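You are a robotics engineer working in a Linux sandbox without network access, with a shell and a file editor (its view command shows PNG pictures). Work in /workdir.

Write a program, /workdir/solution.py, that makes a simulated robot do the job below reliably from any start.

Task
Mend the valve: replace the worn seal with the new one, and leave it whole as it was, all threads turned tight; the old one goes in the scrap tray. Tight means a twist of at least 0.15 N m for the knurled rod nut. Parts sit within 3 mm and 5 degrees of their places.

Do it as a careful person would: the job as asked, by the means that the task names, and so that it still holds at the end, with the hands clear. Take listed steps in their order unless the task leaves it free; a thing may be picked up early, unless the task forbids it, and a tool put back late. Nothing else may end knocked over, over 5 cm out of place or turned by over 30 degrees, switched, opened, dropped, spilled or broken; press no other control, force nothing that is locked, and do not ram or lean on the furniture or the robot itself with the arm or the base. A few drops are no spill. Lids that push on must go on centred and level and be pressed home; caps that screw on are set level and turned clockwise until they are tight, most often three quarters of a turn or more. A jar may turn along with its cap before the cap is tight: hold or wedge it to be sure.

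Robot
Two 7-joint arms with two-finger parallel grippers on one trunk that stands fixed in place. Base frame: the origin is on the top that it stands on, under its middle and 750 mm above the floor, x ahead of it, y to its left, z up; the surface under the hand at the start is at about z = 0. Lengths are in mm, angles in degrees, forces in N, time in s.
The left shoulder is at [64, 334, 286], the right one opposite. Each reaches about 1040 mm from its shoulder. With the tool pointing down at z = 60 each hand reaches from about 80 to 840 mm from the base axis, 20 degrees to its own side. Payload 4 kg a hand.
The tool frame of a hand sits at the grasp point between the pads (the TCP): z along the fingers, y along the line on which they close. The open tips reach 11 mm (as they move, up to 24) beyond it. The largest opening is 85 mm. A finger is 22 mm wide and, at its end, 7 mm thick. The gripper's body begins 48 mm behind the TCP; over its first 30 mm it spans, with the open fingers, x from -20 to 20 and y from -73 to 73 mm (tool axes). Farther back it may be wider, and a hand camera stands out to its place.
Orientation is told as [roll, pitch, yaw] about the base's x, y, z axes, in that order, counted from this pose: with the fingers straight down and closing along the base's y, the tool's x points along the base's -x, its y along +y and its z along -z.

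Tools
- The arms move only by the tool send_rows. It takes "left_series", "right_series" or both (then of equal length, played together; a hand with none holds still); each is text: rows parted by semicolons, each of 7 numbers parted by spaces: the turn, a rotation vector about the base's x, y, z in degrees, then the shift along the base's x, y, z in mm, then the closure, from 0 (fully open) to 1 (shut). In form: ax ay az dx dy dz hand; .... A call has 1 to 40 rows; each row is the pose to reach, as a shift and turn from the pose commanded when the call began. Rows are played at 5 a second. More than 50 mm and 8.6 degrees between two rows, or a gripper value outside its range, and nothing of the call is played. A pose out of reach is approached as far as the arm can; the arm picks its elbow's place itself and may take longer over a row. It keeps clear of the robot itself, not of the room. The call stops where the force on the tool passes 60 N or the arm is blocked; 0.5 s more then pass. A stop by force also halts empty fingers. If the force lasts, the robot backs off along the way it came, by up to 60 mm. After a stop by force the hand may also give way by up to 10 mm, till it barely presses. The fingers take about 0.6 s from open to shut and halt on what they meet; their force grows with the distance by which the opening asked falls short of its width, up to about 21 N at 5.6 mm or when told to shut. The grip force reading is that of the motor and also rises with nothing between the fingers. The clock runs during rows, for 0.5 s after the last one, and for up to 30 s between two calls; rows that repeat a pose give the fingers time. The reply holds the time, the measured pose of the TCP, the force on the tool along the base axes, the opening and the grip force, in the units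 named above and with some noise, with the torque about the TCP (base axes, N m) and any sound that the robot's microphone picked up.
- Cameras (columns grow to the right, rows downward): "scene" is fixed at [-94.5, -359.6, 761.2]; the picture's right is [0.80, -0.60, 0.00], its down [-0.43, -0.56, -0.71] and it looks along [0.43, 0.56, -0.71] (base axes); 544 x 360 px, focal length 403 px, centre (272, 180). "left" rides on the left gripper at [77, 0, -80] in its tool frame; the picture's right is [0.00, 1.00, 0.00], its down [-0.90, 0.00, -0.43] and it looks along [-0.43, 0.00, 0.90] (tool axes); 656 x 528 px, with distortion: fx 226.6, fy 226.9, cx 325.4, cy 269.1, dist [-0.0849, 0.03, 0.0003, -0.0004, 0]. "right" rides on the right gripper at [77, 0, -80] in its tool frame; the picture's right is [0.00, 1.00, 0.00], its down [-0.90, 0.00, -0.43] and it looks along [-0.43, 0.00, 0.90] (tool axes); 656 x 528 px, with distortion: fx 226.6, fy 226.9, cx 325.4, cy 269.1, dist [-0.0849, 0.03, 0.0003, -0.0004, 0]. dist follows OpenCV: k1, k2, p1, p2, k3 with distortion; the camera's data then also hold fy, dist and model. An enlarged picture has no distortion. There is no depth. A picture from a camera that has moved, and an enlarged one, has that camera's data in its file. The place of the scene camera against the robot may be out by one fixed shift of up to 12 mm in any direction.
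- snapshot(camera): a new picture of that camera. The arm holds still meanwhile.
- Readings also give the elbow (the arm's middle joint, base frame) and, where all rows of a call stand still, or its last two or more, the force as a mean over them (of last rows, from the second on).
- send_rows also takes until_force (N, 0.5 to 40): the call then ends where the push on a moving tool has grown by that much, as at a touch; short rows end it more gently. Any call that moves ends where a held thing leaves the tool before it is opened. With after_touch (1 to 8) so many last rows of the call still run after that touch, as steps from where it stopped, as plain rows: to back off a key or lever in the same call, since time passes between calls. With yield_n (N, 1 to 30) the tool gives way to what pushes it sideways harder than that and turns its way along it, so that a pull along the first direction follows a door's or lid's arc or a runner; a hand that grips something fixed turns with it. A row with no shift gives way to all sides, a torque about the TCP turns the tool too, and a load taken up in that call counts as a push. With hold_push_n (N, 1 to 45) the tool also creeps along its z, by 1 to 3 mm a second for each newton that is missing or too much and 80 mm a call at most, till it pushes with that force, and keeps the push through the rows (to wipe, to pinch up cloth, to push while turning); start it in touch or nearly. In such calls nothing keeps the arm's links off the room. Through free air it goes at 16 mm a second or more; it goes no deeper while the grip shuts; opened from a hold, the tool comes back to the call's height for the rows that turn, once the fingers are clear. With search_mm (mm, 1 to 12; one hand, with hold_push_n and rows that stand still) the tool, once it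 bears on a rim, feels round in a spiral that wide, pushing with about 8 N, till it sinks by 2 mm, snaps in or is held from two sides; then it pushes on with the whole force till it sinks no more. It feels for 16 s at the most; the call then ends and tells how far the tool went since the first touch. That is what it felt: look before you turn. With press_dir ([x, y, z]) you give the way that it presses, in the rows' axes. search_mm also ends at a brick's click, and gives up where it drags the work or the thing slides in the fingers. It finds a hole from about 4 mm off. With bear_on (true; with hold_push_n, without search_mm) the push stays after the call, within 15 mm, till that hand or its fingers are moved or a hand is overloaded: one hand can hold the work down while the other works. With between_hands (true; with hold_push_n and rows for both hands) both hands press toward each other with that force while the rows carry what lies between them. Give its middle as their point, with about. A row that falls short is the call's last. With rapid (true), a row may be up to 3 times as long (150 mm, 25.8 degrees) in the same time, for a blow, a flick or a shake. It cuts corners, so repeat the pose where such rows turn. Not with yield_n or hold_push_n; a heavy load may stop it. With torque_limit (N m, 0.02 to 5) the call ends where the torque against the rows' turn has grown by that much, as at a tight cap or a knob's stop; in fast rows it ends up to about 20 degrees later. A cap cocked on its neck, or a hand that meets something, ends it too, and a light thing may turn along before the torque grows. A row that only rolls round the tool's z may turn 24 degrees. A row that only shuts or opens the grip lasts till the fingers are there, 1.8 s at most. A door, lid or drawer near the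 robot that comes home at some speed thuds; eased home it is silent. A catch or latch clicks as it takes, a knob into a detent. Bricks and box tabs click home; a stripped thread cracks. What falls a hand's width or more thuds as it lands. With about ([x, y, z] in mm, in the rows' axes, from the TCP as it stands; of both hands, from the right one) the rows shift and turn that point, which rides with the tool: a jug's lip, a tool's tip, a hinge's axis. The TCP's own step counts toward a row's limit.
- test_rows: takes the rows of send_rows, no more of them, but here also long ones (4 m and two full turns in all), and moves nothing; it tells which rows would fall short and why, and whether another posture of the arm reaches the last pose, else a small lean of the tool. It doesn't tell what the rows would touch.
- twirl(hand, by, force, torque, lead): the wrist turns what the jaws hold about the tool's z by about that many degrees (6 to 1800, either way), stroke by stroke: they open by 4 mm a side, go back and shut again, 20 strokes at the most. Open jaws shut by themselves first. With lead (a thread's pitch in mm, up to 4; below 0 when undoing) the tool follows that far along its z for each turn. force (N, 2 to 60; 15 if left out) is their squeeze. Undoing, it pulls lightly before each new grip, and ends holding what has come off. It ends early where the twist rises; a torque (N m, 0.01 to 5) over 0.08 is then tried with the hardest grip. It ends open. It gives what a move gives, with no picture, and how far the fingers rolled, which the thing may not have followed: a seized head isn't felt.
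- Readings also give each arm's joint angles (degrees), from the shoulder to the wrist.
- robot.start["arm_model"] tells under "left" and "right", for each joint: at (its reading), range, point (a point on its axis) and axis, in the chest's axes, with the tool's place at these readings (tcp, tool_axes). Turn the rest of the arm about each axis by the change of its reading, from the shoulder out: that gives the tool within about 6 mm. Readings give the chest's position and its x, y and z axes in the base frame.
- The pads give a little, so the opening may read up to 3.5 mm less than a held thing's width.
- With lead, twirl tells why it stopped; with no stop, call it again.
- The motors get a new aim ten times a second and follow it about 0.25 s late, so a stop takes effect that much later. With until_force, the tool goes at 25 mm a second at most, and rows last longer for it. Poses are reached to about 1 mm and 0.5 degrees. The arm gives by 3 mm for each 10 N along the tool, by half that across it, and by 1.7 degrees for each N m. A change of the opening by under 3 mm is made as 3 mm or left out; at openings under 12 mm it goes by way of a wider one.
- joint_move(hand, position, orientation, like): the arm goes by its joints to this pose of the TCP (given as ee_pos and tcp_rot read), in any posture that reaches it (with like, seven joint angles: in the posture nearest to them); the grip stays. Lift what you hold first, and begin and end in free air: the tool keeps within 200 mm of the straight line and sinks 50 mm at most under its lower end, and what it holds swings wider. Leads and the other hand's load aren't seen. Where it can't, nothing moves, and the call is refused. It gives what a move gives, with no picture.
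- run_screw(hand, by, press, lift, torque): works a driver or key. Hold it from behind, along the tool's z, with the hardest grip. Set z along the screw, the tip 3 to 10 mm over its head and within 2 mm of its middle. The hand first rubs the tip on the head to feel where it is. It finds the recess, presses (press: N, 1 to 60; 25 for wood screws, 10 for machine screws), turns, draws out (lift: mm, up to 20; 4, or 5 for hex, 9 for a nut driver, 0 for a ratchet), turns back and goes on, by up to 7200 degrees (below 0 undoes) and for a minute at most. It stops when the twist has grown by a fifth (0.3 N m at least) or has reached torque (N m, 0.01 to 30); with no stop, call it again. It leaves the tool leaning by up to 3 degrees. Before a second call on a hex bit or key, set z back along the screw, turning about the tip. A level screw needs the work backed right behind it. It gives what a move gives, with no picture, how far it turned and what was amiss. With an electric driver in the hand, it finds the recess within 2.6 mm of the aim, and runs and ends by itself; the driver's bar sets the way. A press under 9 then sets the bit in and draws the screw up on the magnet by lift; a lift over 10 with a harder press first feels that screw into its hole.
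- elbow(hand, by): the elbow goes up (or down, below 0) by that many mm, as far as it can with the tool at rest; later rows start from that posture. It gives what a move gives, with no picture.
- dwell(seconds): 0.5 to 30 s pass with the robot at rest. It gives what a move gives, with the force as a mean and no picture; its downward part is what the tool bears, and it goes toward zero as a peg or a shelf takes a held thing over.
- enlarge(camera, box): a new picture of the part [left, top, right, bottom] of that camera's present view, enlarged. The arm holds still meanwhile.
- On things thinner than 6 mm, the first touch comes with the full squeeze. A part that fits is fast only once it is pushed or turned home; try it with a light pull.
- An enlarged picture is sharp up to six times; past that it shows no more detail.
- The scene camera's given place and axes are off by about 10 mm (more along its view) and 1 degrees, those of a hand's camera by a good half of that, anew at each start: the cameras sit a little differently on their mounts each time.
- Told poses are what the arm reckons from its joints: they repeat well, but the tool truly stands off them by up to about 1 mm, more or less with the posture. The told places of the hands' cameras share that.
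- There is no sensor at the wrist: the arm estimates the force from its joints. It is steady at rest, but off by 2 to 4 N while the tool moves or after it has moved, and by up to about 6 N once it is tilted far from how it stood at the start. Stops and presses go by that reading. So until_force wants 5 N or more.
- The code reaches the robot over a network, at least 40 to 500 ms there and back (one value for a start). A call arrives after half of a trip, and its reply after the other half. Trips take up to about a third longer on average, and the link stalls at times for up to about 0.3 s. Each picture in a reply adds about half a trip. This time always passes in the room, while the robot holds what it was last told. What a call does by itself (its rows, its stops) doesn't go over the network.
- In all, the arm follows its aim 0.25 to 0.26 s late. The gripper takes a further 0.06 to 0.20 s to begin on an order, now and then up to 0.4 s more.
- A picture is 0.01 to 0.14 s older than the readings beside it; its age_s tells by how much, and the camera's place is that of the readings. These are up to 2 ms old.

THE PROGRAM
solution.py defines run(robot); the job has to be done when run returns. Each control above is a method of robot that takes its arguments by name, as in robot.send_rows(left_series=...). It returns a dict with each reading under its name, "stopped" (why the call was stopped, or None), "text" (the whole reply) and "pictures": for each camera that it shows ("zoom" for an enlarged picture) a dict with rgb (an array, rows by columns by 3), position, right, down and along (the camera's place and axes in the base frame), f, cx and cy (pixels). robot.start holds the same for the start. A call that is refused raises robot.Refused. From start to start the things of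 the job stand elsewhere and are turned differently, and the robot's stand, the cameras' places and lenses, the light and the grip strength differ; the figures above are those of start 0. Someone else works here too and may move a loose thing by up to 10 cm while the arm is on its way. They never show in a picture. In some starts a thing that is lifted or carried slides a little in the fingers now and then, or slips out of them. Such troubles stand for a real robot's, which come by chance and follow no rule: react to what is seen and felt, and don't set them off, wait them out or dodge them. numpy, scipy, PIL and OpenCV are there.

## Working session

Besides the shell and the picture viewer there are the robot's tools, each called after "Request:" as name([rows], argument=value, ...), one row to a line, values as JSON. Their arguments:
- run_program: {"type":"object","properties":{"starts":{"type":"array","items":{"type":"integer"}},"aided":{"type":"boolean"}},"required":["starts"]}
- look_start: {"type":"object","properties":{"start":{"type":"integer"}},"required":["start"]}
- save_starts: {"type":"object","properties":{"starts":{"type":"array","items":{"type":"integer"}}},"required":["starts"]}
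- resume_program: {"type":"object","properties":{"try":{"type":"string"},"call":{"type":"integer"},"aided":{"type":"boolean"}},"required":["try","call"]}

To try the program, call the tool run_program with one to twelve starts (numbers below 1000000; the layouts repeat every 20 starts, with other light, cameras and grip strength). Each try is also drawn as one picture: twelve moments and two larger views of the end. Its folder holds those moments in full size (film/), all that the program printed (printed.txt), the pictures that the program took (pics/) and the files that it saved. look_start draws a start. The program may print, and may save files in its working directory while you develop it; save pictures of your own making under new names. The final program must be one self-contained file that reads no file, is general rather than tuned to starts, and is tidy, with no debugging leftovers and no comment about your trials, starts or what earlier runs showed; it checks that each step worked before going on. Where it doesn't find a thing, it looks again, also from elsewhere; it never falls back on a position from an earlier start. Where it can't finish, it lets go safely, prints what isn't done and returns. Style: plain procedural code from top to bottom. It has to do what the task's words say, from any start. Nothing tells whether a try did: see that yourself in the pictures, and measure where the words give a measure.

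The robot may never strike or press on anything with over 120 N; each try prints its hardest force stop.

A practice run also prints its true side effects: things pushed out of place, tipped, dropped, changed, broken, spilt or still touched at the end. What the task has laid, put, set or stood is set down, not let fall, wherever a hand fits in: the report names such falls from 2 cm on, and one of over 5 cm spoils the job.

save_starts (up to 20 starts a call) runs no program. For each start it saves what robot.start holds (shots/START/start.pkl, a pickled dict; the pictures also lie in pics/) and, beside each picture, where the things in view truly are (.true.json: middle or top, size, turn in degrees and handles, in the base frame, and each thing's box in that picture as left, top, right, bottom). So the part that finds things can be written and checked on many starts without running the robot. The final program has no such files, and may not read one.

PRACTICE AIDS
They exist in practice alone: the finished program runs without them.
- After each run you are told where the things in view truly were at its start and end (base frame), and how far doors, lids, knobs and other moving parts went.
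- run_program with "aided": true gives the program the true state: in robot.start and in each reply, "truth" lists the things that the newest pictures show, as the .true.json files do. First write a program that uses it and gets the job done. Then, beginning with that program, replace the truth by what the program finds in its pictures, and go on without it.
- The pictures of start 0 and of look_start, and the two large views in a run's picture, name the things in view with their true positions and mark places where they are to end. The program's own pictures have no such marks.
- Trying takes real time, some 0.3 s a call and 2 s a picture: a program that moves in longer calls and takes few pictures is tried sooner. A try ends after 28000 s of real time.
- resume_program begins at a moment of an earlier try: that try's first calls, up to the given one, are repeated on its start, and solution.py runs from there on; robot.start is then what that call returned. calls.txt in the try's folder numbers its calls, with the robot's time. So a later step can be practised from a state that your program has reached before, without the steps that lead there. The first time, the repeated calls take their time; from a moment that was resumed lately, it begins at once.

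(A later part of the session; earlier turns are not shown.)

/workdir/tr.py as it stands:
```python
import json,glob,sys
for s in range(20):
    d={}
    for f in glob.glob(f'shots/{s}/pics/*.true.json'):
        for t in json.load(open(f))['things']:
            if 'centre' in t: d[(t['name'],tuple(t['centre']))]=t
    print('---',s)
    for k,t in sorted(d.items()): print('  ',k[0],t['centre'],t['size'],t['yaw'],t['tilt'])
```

```bash
cd /workdir; ls; ls src dev runs
```

```text
dev
pics
runs
shots
solution.py
src
start0
tr.py
dev:
e1.py
e2.py
e3.py
e4.py
e5.py
e6.py
e7.py
lib0.py
mos.py
pk.py
t1.py
v0.py

runs:
002_start2
003_start0
004_start0
005_start0
006_start0
007_start0
008_start0
009_start1
009_start2
009_start3
009_start4
010_start0
010_start1
010_start4

src:
a_head.py
b_camera.py
b_shapes.py
c_fit.py
```

```bash
cd /workdir; cat src/a_head.py src/b_camera.py src/b_shapes.py src/c_fit.py; cat dev/lib0.py dev/v0.py dev/t1.py
```

```text
import itertools

import cv2
import numpy as np
from scipy import ndimage
from scipy.optimize import least_squares
from scipy.spatial.transform import Rotation

X, Y, Z = np.eye(3)
# ---------------------------------------------------------------- poses and cameras

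def wrap(angle):
    return (angle + 180.0) % 360.0 - 180.0


def turn(axis, degrees):
    return Rotation.from_rotvec(np.asarray(axis, float) * degrees, degrees=True).as_matrix()


def frame(position, axes=np.eye(3)):
    pose = np.eye(4)
    pose[:3, :3], pose[:3, 3] = axes, position
    return pose


def carry_points(pose, points):
    return np.asarray(points, float) @ pose[:3, :3].T + pose[:3, 3]


def heading(pose):
    return np.degrees(np.arctan2(pose[1, 0], pose[0, 0]))


def make_view(picture, mount=np.zeros(6)):
    """A picture with its camera; mount is the camera's shift (mm) and turn (degrees) off its told place."""
    told = Rotation.from_matrix(np.array([picture["right"], picture["down"], picture["along"]]).T).as_matrix()
    return {"pose": frame(picture["position"], told) @ frame(mount[:3], turn(mount[3:], 1.0)),
            "focal": np.array([picture["f"], picture.get("fy", picture["f"])]),
            "centre": np.array([picture["cx"], picture["cy"]]) - 0.5,
            "dist": picture.get("dist"), "rgb": picture.get("rgb")}


def project(view, points):
    """Pixel places of base-frame points; what is behind the camera lands far outside."""
    local = (np.asarray(points, float) - view["pose"][:3, 3]) @ view["pose"][:3, :3]
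    ray = local[..., :2] / np.maximum(local[..., 2:], 1e-3)
    ray = np.where(local[..., 2:] > 1e-3, np.clip(ray, -30.0, 30.0), 30.0)
    if view["dist"] is not None:
        k1, k2, p1, p2, k3 = view["dist"]
        x, y = ray[..., 0], ray[..., 1]
        r2 = x * x + y * y
        gain = 1 + r2 * (k1 + r2 * (k2 + r2 * k3))
        ray = np.stack([x * gain + 2 * p1 * x * y + p2 * (r2 + 2 * x * x),
                        y * gain + p1 * (r2 + 2 * y * y) + 2 * p2 * x * y], -1)
    return ray * view["focal"] + view["centre"]


def sample(image, pixels):
    """Values of an image at pixel places (rows by columns by 2), zero outside it."""
    return cv2.remap(image, pixels.astype(np.float32), None, cv2.INTER_LINEAR)


def pixels_per_mm(view, point):
    return view["focal"][0] / ((point - view["pose"][:3, 3]) @ view["pose"][:3, 2])
# ---------------------------------------------------------------- shapes
# A shape is a list of edge points: place, direction, a face normal that must look at the camera, and one that must not.

def outline(length, width, corner):
    """Points about 1.5 mm apart round a rounded rectangle, with their outward normals."""
    angles = np.linspace(0, 2 * np.pi, 720, endpoint=False) + 1e-6
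    normals = np.stack([np.cos(angles), np.sin(angles), 0 * angles], 1)
    points = np.sign(normals) * [length / 2 - corner, width / 2 - corner, 0] + corner * normals
    both = np.hstack([points, normals])[[*range(720), 0]]
    run = np.r_[0, np.cumsum(np.linalg.norm(np.diff(both[:, :3], axis=0), axis=1))]
    marks = np.linspace(0, run[-1], max(20, int(run[-1] / 1.5)), endpoint=False)
    both = np.stack([np.interp(marks, run, column) for column in both.T], 1)
    return both[:, :3], both[:, 3:]


def loop(length, width, corner, centre, up, out=0.0):
    """A level edge, seen from where the face with the normal up * z + out * outward is seen."""
    points, normals = outline(length, width, corner)
    return np.stack([points + centre, np.cross(Z, normals), up * Z + out * normals, 0 * normals], 1)


def ring(diameter, centre, up, out=0.0):
    return loop(diameter, diameter, diameter / 2, centre, up, out)


def flanks(diameter, low, high):
    """The two sides of an upright cylinder, as they show from anywhere."""
    edges = []
    for angle, z, way in itertools.product(range(0, 360, 10), np.arange(low + 0.75, high, 1.5), (-5, 5)):
        edges.append([turn(Z, angle) @ [diameter / 2, 0, z], Z, turn(Z, angle + way) @ X, turn(Z, angle - way) @ X])
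    return np.array(edges)


def moved(shape, shift):
    return shape + np.array([shift, [0, 0, 0], [0, 0, 0], [0, 0, 0]])
# ---------------------------------------------------------------- fitting shapes to the edges of a picture

def edge_field(view):
    """Edge strength (0 to 1) and direction of each pixel, as a vector of twice the edge normal's angle."""
    if "edges" not in view:
        light = np.log(cv2.GaussianBlur(view["rgb"].astype(np.float32), (0, 0), 1.1) + 25.0)
        gx, gy = cv2.Scharr(light, -1, 1, 0) / 32, cv2.Scharr(light, -1, 0, 1) / 32
        power = (gx * gx + gy * gy).sum(2)
        noise = np.sqrt(np.median(power))
        strength = np.sqrt(power)
        gain = (strength / (strength + 6 * noise + 0.01)) ** 2 / (power + 1e-9)
        view["edges"] = np.dstack([(gx * gx - gy * gy).sum(2) * gain, (2 * gx * gy).sum(2) * gain]).astype(np.float32)
    return view["edges"]


def seen_edges(view, shape, pose):
    """The shape's edge points that face the camera, and their normals in the picture."""
    eye = carry_points(np.linalg.inv(pose), view["pose"][:3, 3]) - shape[:, 0]
    eye /= np.linalg.norm(eye, axis=1, keepdims=True)
    edges = shape[((eye * shape[:, 2]).sum(1) > 0) & ((eye * shape[:, 3]).sum(1) <= 0)]
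    points = carry_points(pose, edges[:, 0])
    along = project(view, points + 0.1 * edges[:, 1] @ pose[:3, :3].T) - project(view, points)
    along /= np.linalg.norm(along, axis=1, keepdims=True) + 1e-9
    return points, along[:, ::-1] * [1, -1]


def edge_response(field, pixels, normals):
    doubled = np.stack([normals[:, 0] ** 2 - normals[:, 1] ** 2, 2 * normals[:, 0] * normals[:, 1]], -1)
    return (sample(field, pixels) * doubled).sum(-1)


def twisted(pose, axes, step):
    """The pose shifted along, and turned at its own origin about, the given axes."""
    return frame(pose[:3, 3] + axes @ step[:3], turn(axes @ step[3:], 1.0) @ pose[:3, :3])


def search_shape(view, shape, pose, axes, spans, grain):
    """The best pose on a grid that reaches spans (three in mm, three in degrees) each way from the given one."""
    field = cv2.GaussianBlur(edge_field(view), (0, 0), max(0.5, 0.55 * grain * pixels_per_mm(view, pose[:3, 3])))
    reach = np.linalg.norm(shape[:, 0], axis=1).mean()
    steps = [grain] * 3 + [np.degrees(grain / reach)] * 3
    ticks = [np.linspace(-span, span, 2 * int(np.ceil(span / step)) + 1) for span, step in zip(spans, steps)]
    shifts = np.array(list(itertools.product(*ticks[:3])))
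    best, best_score = pose, -np.inf
    for angles in itertools.product(*ticks[3:]):
        turned = twisted(pose, axes, np.array([0, 0, 0, *angles]))
        points, normals = seen_edges(view, shape, turned)
        every = max(1, len(points) // 200)
        pixels = project(view, points[::every] + (shifts @ axes.T)[:, None])
        scores = edge_response(field, pixels, normals[::every]).mean(1)
        if scores.max() > best_score:
            best_score = scores.max()
            best = frame(turned[:3, 3] + axes @ shifts[scores.argmax()], turned[:3, :3])
    return best


def refine_shape(view, shape, pose, axes, free, grain):
    """Draws the shape's edges onto the picture's. Gives the pose and the share of edges that found a match."""
    field, scale = edge_field(view), pixels_per_mm(view, pose[:3, 3])
    free = np.flatnonzero(free)
    for width in np.geomspace(max(0.6 * grain * scale, 1.0), 1.0, 18):
        points, normals = seen_edges(view, shape, pose)
        pixels = project(view, points)
        offsets = np.linspace(-2.5, 2.5, 21) * width
        response = edge_response(field, pixels + offsets[:, None, None] * normals, normals).clip(0) ** 2
        weights = response * np.exp(-0.5 * (offsets[:, None] / width) ** 2)
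        total = weights.sum(0)
        error = (weights * offsets[:, None]).sum(0) / (total + 1e-9)
        trust = np.sqrt(total / (total + 0.15))
        own = carry_points(np.linalg.inv(pose), points)
        slopes = np.array([((project(view, carry_points(twisted(pose, axes, 0.01 * np.eye(6)[k]), own)) - pixels)
                            * normals).sum(1) / 0.01 for k in free]).T * trust[:, None]
        step = np.zeros(6)
        step[free] = np.linalg.solve(slopes.T @ slopes + np.eye(len(free)), slopes.T @ (error * trust))
        pose = twisted(pose, axes, 1.4 * step)
    points, normals = seen_edges(view, shape, pose)
    offsets = np.linspace(-1, 1, 5)[:, None, None] * max(1.0, 0.2 * scale)
    response = edge_response(field, project(view, points) + offsets * normals, normals).max(0)
    return pose, float((response / 0.25).clip(0, 1).mean())


def fit_shape(view, shape, pose, spans, axes=np.eye(3), grain=1.2, free=None):
    pose = search_shape(view, shape, pose, axes, spans, grain)
    return refine_shape(view, shape, pose, axes, spans if free is None else free, grain)
import numpy as np, cv2, pickle, time
from scipy.spatial.transform import Rotation as Rot
R0=np.diag([-1.,1.,-1.])
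S={'last':None,'grip':{'left':0.,'right':0.},'n':0}
SH={'left':np.array([60.,330.]),'right':np.array([60.,-330.])}
def wrap(a): return (a+180)%360-180
def call(robot,name,quiet=False,**kw):
    r=getattr(robot,name)(**kw)
    S['n']+=1
    for k,v in r.items():
        if k not in('pictures',): S['last'][k]=v
    if not quiet:
        extra=[l for l in r['text'].split('\n') if not l.startswith(('left_','right_','chest','time_s','left joints','right joints'))]
        side=kw.get('hand') or ('right' if 'right_series' in kw else 'left')
        L=S['last']
        f=lambda v,n=1:' '.join('%.*f'%(n,x) for x in v)
        print(S['n'],name[:4],' '.join('%s=%s'%(k[:6],v) for k,v in kw.items() if 'series' not in k and name!='joint_move'),'t',L['time_s'],'|',f(L[side+'_ee_pos']),'|',f(L[side+'_tcp_rot']),'F',f(L[side+'_wrist_force']),'Tz',L[side+'_torque'][2],'w',L[side+'_gripper_width'],L[side+'_grip_force'],'q',f(L[side+'_joint angles'][0:7:2],0),*extra)
        if 'out of reach' in r['text'] and name!='elbow': raise RuntimeError('reach')
    return r
def pose(side):
    L=S['last']
    return np.array(L[side+'_ee_pos']),Rot.from_euler('xyz',L[side+'_tcp_rot'],degrees=True)
def nat(side,p):
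    d=np.array(p[:2])-SH[side]; return wrap(180+np.degrees(np.arctan2(d[1],d[0])))
def sync(side): S[side]=pose(side)
def rows(robot,side,rs,**kw):
    if side not in S: sync(side)
    r=call(robot,'send_rows',**{side+'_series':'; '.join(' '.join('%.3f'%v for v in r) for r in rs)},**kw)
    p,R=S[side]
    S[side]=(p+np.array(rs[-1][3:6]),Rot.from_rotvec(rs[-1][:3],degrees=True)*R)
    if r['stopped'] or 'hold_push_n' in kw:
        if "on the row's line" in r['text'] and 'until_force' in kw: S[side]=(np.array([p[0],p[1],pose(side)[0][2]]),R)
        else: sync(side)
    return r
def move(robot,side,p,yaw,step=40,hold=1,**kw):
    if side not in S: sync(side)
    p0,r0=S[side]; p=np.array(p,float)
    y0=r0.as_euler('xyz',degrees=True)[2]
    n0=nat(side,p0); n1=n0+wrap(nat(side,p)-n0)
    j=S['last'][side+'_joint angles'][6]*(-1 if side=='left' else 1)
    dy=(n1+wrap(yaw-n1))-(n0+j+wrap(y0-n0-j))
    lev=(Rot.from_euler('z',y0,degrees=True)*r0.inv()).as_rotvec()
    n=int(max(1,np.ceil(np.linalg.norm(p-p0)/step),np.ceil(abs(dy)/8)))
    if n+hold>40:
        move(robot,side,(p+p0)/2,y0+dy/2,step,0,**kw); return move(robot,side,p,yaw,step,hold,**kw)
    rs=[]
    for i in list(range(1,n+1))+[n]*hold:
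        t=i/n
        rv=(Rot.from_euler('z',dy*t,degrees=True)*Rot.from_rotvec(lev*t)).as_rotvec(degrees=True)
        rs.append([*rv,*((p-p0)*t),S['grip'][side]])
    return rows(robot,side,rs,**kw)
def shift(robot,side,d,step=10,hold=0,**kw):
    d=np.array(d,float); n=int(max(1,np.ceil(np.linalg.norm(d)/step)))
    return rows(robot,side,[[0,0,0,*(d*min(i,n)/n),S['grip'][side]] for i in range(1,n+1+hold)],**kw)
def grip(robot,side,w):
    S['grip'][side]=1-w/85
    return rows(robot,side,[[0]*6+[S['grip'][side]]]*3)
def home(robot,side,p):
    az=nat(side,p)-180; az=wrap(az)
    S[side]=(np.array(p,float),Rot.from_euler('z',nat(side,p),degrees=True))
    return call(robot,'joint_move',hand=side,position=list(map(float,p)),orientation=[0,0,float(nat(side,p))],like=[float(-az if side=='left' else az),10,0,100,0,70,0])
def snap(robot,side,tag,box=None):
    r=call(robot,'snapshot',True,camera=side) if box is None else call(robot,'enlarge',True,camera=side,box=box)
    pic=r['pictures'][side if box is None else 'zoom']
    print(S['n'],'pic',tag,[k for k in r if k not in('pictures','text')] if S.get('v') else '')
    pickle.dump({'pic':pic,'last':{k:v for k,v in S['last'].items() if k!='pictures'},'truth':r.get('truth')},open('%03d_%s.pkl'%(S['n'],tag),'wb'))
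    return r
def begin(robot):
    S['last']=dict(robot.start)
def things(r,name): return [t for t in r['truth'] if t['name']==name and 'centre' in t]

def tr(r,*names): print('   TRUTH',[(t['name'][-6:],t['centre'],t['yaw'],t['tilt']) for t in r.get('truth',[]) if 'centre' in t and t['size'][0]<80 and (not names or any(n in t['name'] for n in names))])
B=[265,270,385,370]; B2=[225,220,425,380]
import glob,pickle,sys
for f in ['a_head','b_camera','b_shapes','c_fit']: exec(open(f'/workdir/src/{f}.py').read())
def load(f): return pickle.load(open(f,'rb'))
def ortho(view,pose,half,res=0.1):
    g=np.arange(-half[0],half[0],res); h=np.arange(-half[1],half[1],res)
    P=np.stack([*np.meshgrid(g,h),np.zeros((len(h),len(g)))],-1)
    return sample(view['rgb'],project(view,carry_points(pose,P)))
def overlay(view,shape,pose,col=(255,0,255),img=None):
    im=view['rgb'].copy() if img is None else img
    p,n=seen_edges(view,shape,pose)
    for u in project(view,p): cv2.circle(im,(int(u[0]*16),int(u[1]*16)),14,col,-1,cv2.LINE_AA,4)
    return im
def mosaic(ims,cols,f='/tmp/m.png',sc=1):
    h=max(i.shape[0] for i in ims); w=max(i.shape[1] for i in ims)
    W=np.zeros((h*((len(ims)+cols-1)//cols),w*cols,3),np.uint8)
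    for k,i in enumerate(ims): W[h*(k//cols):h*(k//cols)+i.shape[0],w*(k%cols):w*(k%cols)+i.shape[1]]=i
    cv2.imwrite(f,cv2.resize(W,None,fx=sc,fy=sc,interpolation=cv2.INTER_AREA)[...,::-1])
def radial(view,pose,rs):
    a=np.linspace(0,2*np.pi,90,endpoint=False); out=[]
    for r in rs:
        sh=ring(2*r,[0,0,0],1); p,n=seen_edges(view,sh,pose)
        out.append(edge_response(edge_field(view),project(view,p)[None],n).mean())
    return np.array(out)
exec(open('/workdir/dev/v0.py').read())
import time
nut=np.vstack([ring(20.6,[0,0,0],1),ring(8.2,[0,0,0],1),ring(6.6,[0,0,-.8],1)])
top=np.vstack([moved(nut,[26,0,104]),moved(nut,[-26,0,104]),ring(10.6,[0,0,90],1),ring(12,[0,0,89.3],1)])
top=moved(top,[0,0,-104])
T={1:(240,72,-90),2:(380.4,12.5,45),3:(190,72,-90),4:(240,22,-90)}
ims=[]
for s,(x,y,a) in T.items():
    P0=frame([x,y,104],turn(Z,a)); obs=[]
    for f in sorted(glob.glob(f'runs/009_start{s}/*calib.pkl')):
        pic=load(f)['pic']; v=make_view(pic); t=time.time()
        P,q=fit_shape(v,top,P0,[14,14,8,0,0,0],grain=1.5,free=[1,1,1,1,1,1])
        obs.append((pic,project(v,carry_points(P,[[26,0,0],[-26,0,0]]))))
        print(s,P[:3,3].round(1),round(heading(P),1),P[:2,2].round(3),round(q,2),round(time.time()-t,2))
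    def res(u):
        P=frame([u[6],u[7],104],turn(Z,u[8])); K=carry_points(P,[[26,0,0],[-26,0,0]])
        return np.r_[np.concatenate([(project(make_view(p,u[:6]),K)-o).ravel()/pixels_per_mm(make_view(p),K[0]) for p,o in obs])/0.2,u[:3]/5,u[3:6]/0.6]
    r=least_squares(res,np.r_[np.zeros(6),x,y,a]); print(r.x.round(2)); print((r.fun[:-6]*0.2).round(2))
    u=r.x; P=frame([u[6],u[7],104],turn(Z,u[8]))
    v=make_view(obs[1][0],u[:6]); P,q=refine_shape(v,top,P,np.eye(3),[1,1,0,0,0,1],1)
    ims.append(ortho(v,P,(42,16)))
    rs=np.arange(2.5,11.6,0.1); pr=sum(radial(v,P@frame([d,0,0]),rs) for d in(26,-26))/2
    print('peaks',[(round(2*rs[i],1),round(pr[i],2)) for i in range(1,len(rs)-1) if pr[i]>pr[i-1] and pr[i]>pr[i+1] and pr[i]>0.08])
mosaic(ims,2)
```

```bash
cd /workdir; cat dev/e6.py; cat dev/pk.py; python3 tr.py | head -70; ls runs/007_start0 runs/008_start0 runs/009_start1 runs/005_start0 runs/003_start0
```

```text
def project(side,P):
    p,R=pose(side); T=R.as_matrix()@R0
    q=T.T@(np.array(P,float)-p)-[77,0,-80]
    x,y,z=q[1],q@[-.902,0,-.4315],q@[-.4315,0,.902]
    r2=(x*x+y*y)/z/z; k=1-.0849*r2+.03*r2*r2
    return np.array([325.4+226.6*k*x/z,269.1+226.9*k*y/z]),z
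def zoom(robot,s,tag,P,half):
    c,z=project(s,P); h=max(44,226.6*half/z)
    return snap(robot,s,tag,[int(c[0]-h*1.24),int(c[1]-h),int(c[0]+h*1.24),int(c[1]+h)])
def stroke(robot,s,by,g,lead,n=20,pre=1,post=0,**kw):
    S['grip'][s]=g
    return rows(robot,s,[[0]*6+[g]]*pre+[[0,0,by*min(k,n)/n,0,0,lead*by*min(k,n)/n/360,g] for k in range(1,n+1+post)],**kw)
def run(robot):
    begin(robot); s='left'
    x0=round(robot.start['left_ee_pos'][0]); off={508:0.,432:1.0,374:2.0,415:3.0}.get(x0)
    N=[np.array(t['centre'][:2]) for t in things(robot.start,'knurled rod nut')]; V=(N[0]+N[1])/2
    for h in('left','right'): shift(robot,h,[0,0,400-pose(h)[0][2]],step=40)
    home(robot,'right',[400,-450,400]); snap(robot,'right','survey')
    home(robot,s,[400,300,400]); snap(robot,s,'survey'); snap(robot,'scene','survey')
    for p in([500,0],[280,-180],[200,60]):
        move(robot,s,[*p,400],nat(s,p)); snap(robot,s,'survey')
    n=nat(s,V)
    for z,dy in((300,0),(150,0),(150,120),(150,60),(150,-60),(150,-120)):
        move(robot,s,[*V,z],n+dy,hold=2); zoom(robot,s,'calib',[*V,100],45 if z<200 else 90)
    if off is None: return
    P=N[0]; g=1-31/85
    S['grip'][s]=g
    move(robot,s,[*P,140],n-120); move(robot,s,[*P,117],n-120,step=15)
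    for i in range(12):
        stroke(robot,s,240,1,1)
        if i>=8:
            shift(robot,s,[0,0,3],hold=2)
            if S['last'][s+'_wrist_force'][2]>-4: break
            shift(robot,s,[0,0,-3])
        stroke(robot,s,-240,g,0,post=1)
    shift(robot,s,[0,0,15],step=5); tr(snap(robot,s,'nutup',B),'nut')
    print('MARK',off)
    move(robot,s,[P[0]+off,P[1],135],n+120)
    shift(robot,s,[0,0,-20],step=1.5,until_force=6); tr(snap(robot,s,'nut_on',B),'nut')
    if off>=2:
        rows(robot,s,[[0]*6+[1]]*5,hold_push_n=8,search_mm=4); tr(snap(robot,s,'nut_search',B),'nut')
    for i in range(12):
        if i: r=stroke(robot,s,-240,1,1,torque_limit=0.25)
        else: r=stroke(robot,s,-240,1,1,torque_limit=0.25,hold_push_n=6)
        if i<2 or r['stopped']: tr(snap(robot,s,'nut_turn',B),'nut')
        if r['stopped']: break
        stroke(robot,s,240,g,0,post=1)
    for i in range(6):
        r=rows(robot,s,[[0,0,-2*k,0,0,0,1] for k in (1,2,3,3,3)])
        tr(snap(robot,s,'nut_tight',B),'nut')
    grip(robot,s,31)
    if off<1.5:
        move(robot,s,[*P,117],n+60)
        call(robot,'twirl',hand=s,by=90,force=20,torque=0.3,lead=1); tr(snap(robot,s,'nut_twirl',B),'nut')
import sys,pickle
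from PIL import Image, ImageDraw
out=sys.argv[1]; cols=int(sys.argv[2]); sc=float(sys.argv[3]); fs=sys.argv[4:]
ims=[Image.fromarray(pickle.load(open(f,'rb'))['pic']['rgb']) if f.endswith('pkl') else Image.open(f).convert('RGB') for f in fs]
w=int(max(i.width for i in ims)*sc); h=int(max(i.height for i in ims)*sc)
W=Image.new('RGB',(w*cols,h*((len(ims)+cols-1)//cols)))
for k,(i,f) in enumerate(zip(ims,fs)):
    i=i.resize((int(i.width*sc),int(i.height*sc)),Image.LANCZOS); ImageDraw.Draw(i).text((3,3),f.replace('runs/','')[-38:],fill=(255,255,0))
    W.paste(i,(w*(k%cols),h*(k//cols)))
W.save(out)
--- 0
   air barrel [240.0, 72.0, 60.0] [70.0, 44.0, 28.0] -90.0 0
   brass piston [240.0, 72.0, 76.0] [30.0, 30.0, 29.0] -90.0 0
   end cover [240.0, 72.0, 82.0] [70.0, 44.0, 16.0] -90.0 0
   knurled rod nut [240.0, 46.0, 97.0] [22.0, 22.0, 14.0] -90.0 0
   knurled rod nut [240.0, 98.0, 97.0] [22.0, 22.0, 14.0] -90.0 0
   new seal [262.0, 207.0, 7.0] [28.0, 28.0, 14.0] 9.0 0
   parts box [690.0, 542.0, 23.0] [96.0, 64.0, 46.0] -97.0 0
   scrap tray [279.0, -92.0, 20.0] [122.0, 96.0, 40.0] -66.0 0
   supply carton [665.0, -408.0, 55.0] [210.0, 160.0, 110.0] -87.0 0
   valve leaflet [507.0, 203.0, 133.0] [420.0, 193.0, 265.0] -100.0 0
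--- 1
   air barrel [240.0, 72.0, 60.0] [70.0, 44.0, 28.0] -90.0 0
   brass piston [240.0, 72.0, 76.0] [30.0, 30.0, 29.0] -90.0 0
   end cover [240.0, 72.0, 82.0] [70.0, 44.0, 16.0] -90.0 0
   knurled rod nut [240.0, 46.0, 97.0] [22.0, 22.0, 14.0] -90.0 0
   knurled rod nut [240.0, 98.0, 97.0] [22.0, 22.0, 14.0] -90.0 0
   new seal [148.0, 147.0, 7.0] [28.0, 28.0, 14.0] -136.0 0
   parts box [690.0, 542.0, 23.0] [96.0, 64.0, 46.0] -97.0 0
   scrap tray [240.0, -118.0, 20.0] [122.0, 96.0, 40.0] -69.0 0
   valve leaflet [443.0, -46.0, 133.0] [420.0, 193.0, 265.0] -91.0 0
--- 2
   air barrel [380.0, 13.0, 60.0] [70.0, 44.0, 28.0] 45.0 0
   brass piston [380.0, 13.0, 76.0] [30.0, 30.0, 29.0] 45.0 0
   end cover [380.0, 13.0, 82.0] [70.0, 44.0, 16.0] 45.0 0
   knurled rod nut [362.0, -6.0, 97.0] [22.0, 22.0, 14.0] 45.0 0
   knurled rod nut [399.0, 31.0, 97.0] [22.0, 22.0, 14.0] 45.0 0
   new seal [230.0, -244.0, 7.0] [28.0, 28.0, 14.0] -143.0 0
   scrap tray [581.0, 204.0, 20.0] [122.0, 96.0, 40.0] 45.0 0
   valve leaflet [252.0, 208.0, 133.0] [420.0, 193.0, 265.0] 43.0 0
--- 3
   air barrel [190.0, 72.0, 60.0] [70.0, 44.0, 28.0] -90.0 0
   brass piston [190.0, 72.0, 76.0] [30.0, 30.0, 29.0] -90.0 0
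   end cover [190.0, 72.0, 82.0] [70.0, 44.0, 16.0] -90.0 0
   knurled rod nut [190.0, 46.0, 97.0] [22.0, 22.0, 14.0] -90.0 0
   knurled rod nut [190.0, 98.0, 97.0] [22.0, 22.0, 14.0] -90.0 0
   new seal [75.0, 95.0, 7.0] [28.0, 28.0, 14.0] -88.0 0
   scrap tray [182.0, -119.0, 20.0] [122.0, 96.0, 40.0] -89.0 0
   valve leaflet [463.0, -19.0, 133.0] [420.0, 193.0, 265.0] -91.0 0
--- 4
   air barrel [240.0, 22.0, 60.0] [70.0, 44.0, 28.0] -90.0 0
   brass piston [240.0, 22.0, 76.0] [30.0, 30.0, 29.0] -90.0 0
   end cover [240.0, 22.0, 82.0] [70.0, 44.0, 16.0] -90.0 0
   knurled rod nut [240.0, -4.0, 97.0] [22.0, 22.0, 14.0] -90.0 0
   knurled rod nut [240.0, 48.0, 97.0] [22.0, 22.0, 14.0] -90.0 0
   new seal [402.0, 235.0, 7.0] [28.0, 28.0, 14.0] 11.0 0
   valve leaflet [576.0, -1.0, 133.0] [420.0, 193.0, 265.0] -82.0 0
--- 5
   air barrel [240.0, 122.0, 60.0] [70.0, 44.0, 28.0] -90.0 0
   brass piston [240.0, 122.0, 76.0] [30.0, 30.0, 29.0] -90.0 0
   end cover [240.0, 122.0, 82.0] [70.0, 44.0, 16.0] -90.0 0
   knurled rod nut [240.0, 96.0, 97.0] [22.0, 22.0, 14.0] -90.0 0
   knurled rod nut [240.0, 148.0, 97.0] [22.0, 22.0, 14.0] -90.0 0
   new seal [183.0, -4.0, 7.0] [28.0, 28.0, 14.0] 74.0 0
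   scrap tray [310.0, -143.0, 20.0] [122.0, 96.0, 40.0] -85.0 0
   valve leaflet [572.0, 174.0, 133.0] [420.0, 193.0, 265.0] -95.0 0
--- 6
   air barrel [240.0, 122.0, 60.0] [70.0, 44.0, 28.0] -90.0 0
   brass piston [240.0, 122.0, 76.0] [30.0, 30.0, 29.0] -90.0 0
   end cover [240.0, 122.0, 82.0] [70.0, 44.0, 16.0] -90.0 0
   knurled rod nut [240.0, 96.0, 97.0] [22.0, 22.0, 14.0] -90.0 0
   knurled rod nut [240.0, 148.0, 97.0] [22.0, 22.0, 14.0] -90.0 0
   new seal [73.0, 76.0, 7.0] [28.0, 28.0, 14.0] 145.0 0
   scrap tray [310.0, -95.0, 20.0] [122.0, 96.0, 40.0] -59.0 0
   valve leaflet [568.0, 54.0, 133.0] [420.0, 193.0, 265.0] -107.0 0
--- 7
   air barrel [190.0, 72.0, 60.0] [70.0, 44.0, 28.0] -90.0 0
   brass piston [190.0, 72.0, 76.0] [30.0, 30.0, 29.0] -90.0 0
   end cover [190.0, 72.0, 82.0] [70.0, 44.0, 16.0] -90.0 0
   knurled rod nut [190.0, 46.0, 97.0] [22.0, 22.0, 14.0] -90.0 0
runs/003_start0:
005_high.pkl
007_mid.pkl
009_y180.pkl
012_y0.pkl
014_y90.pkl
015_y90z.pkl
019_nut.pkl
021_nutg.pkl
023_nut1.pkl
calls.txt
film.png
printed.txt
solution.py

runs/005_start0:
023_own.pkl
028_own.pkl
033_own.pkl
035_nutup.pkl
039_nutdown.pkl
043_rod.pkl
calls.txt
film.png
printed.txt
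solution.py

runs/007_start0:
029_nutup.pkl
034_nut_set.pkl
036_nut_table.pkl
040_cover_above.pkl
043_cover_gripped.pkl
045_cover_up.pkl
050_cover_set.pkl
052_cover_table.pkl
056_piston_above.pkl
059_piston_gripped.pkl
061_piston_up.pkl
066_piston_set.pkl
068_piston_table.pkl
072_barrel_above.pkl
075_barrel_gripped.pkl
077_barrel_up.pkl
082_barrel_set.pkl
084_barrel_table.pkl
088_seal_above.pkl
090_seal_side.pkl
calls.txt
film.png
printed.txt
solution.py

runs/008_start0:
004_worn_pre.pkl
008_worn_held.pkl
014_tray.pkl
017_new_pre.pkl
021_new_held.pkl
025_new_in.pkl
027_new_in2.pkl
030_new_fit.pkl
034_barrel_pre.pkl
038_barrel_held.pkl
042_barrel_in.pkl
044_barrel_in2.pkl
047_barrel_fit.pkl
051_piston_pre.pkl
055_piston_held.pkl
059_piston_in.pkl
061_piston_in2.pkl
064_piston_fit.pkl
068_cover_pre.pkl
072_cover_held.pkl
076_cover_in.pkl
078_cover_in2.pkl
081_cover_fit.pkl
085_nut_pre.pkl
089_nut_held.pkl
093_nut_on.pkl
095_nut_turn.pkl
099_nut_turn.pkl
101_nut_tight.pkl
103_nut_tight.pkl
105_nut_tight.pkl
107_nut_tight.pkl
109_nut_tight.pkl
calls.txt
film.png
printed.txt
solution.py

runs/009_start1:
004_survey.pkl
006_survey.pkl
007_survey.pkl
009_survey.pkl
011_survey.pkl
013_survey.pkl
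015_calib.pkl
017_calib.pkl
019_calib.pkl
021_calib.pkl
023_calib.pkl
025_calib.pkl
047_nutup.pkl
050_nut_on.pkl
052_nut_turn.pkl
055_nut_turn.pkl
058_nut_turn.pkl
060_nut_tight.pkl
062_nut_tight.pkl
064_nut_tight.pkl
066_nut_tight.pkl
068_nut_tight.pkl
070_nut_tight.pkl
074_nut_twirl.pkl
calls.txt
film.png
printed.txt
solution.pyException ignored on flushing sys.stdout:
BrokenPipeError: [Errno 32] Broken pipe
```

View /workdir/start0/pics/000_scene.png

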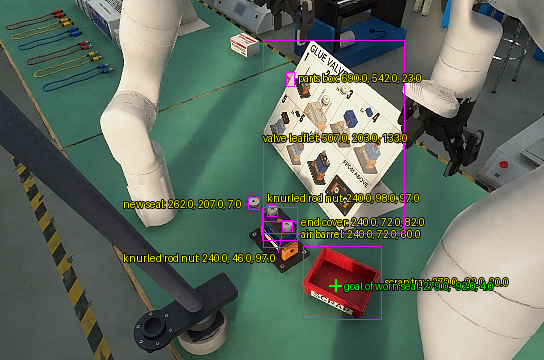

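```bash
cd /workdir; python3 dev/pk.py /tmp/m.png 4 0.62 runs/007_start0/{036_nut_table,040_cover_above,045_cover_up,052_cover_table,056_piston_above,061_piston_up,068_piston_table,072_barrel_above,077_barrel_up,084_barrel_table,088_seal_above,090_seal_side}.pkl
```

```text
(no output)
```

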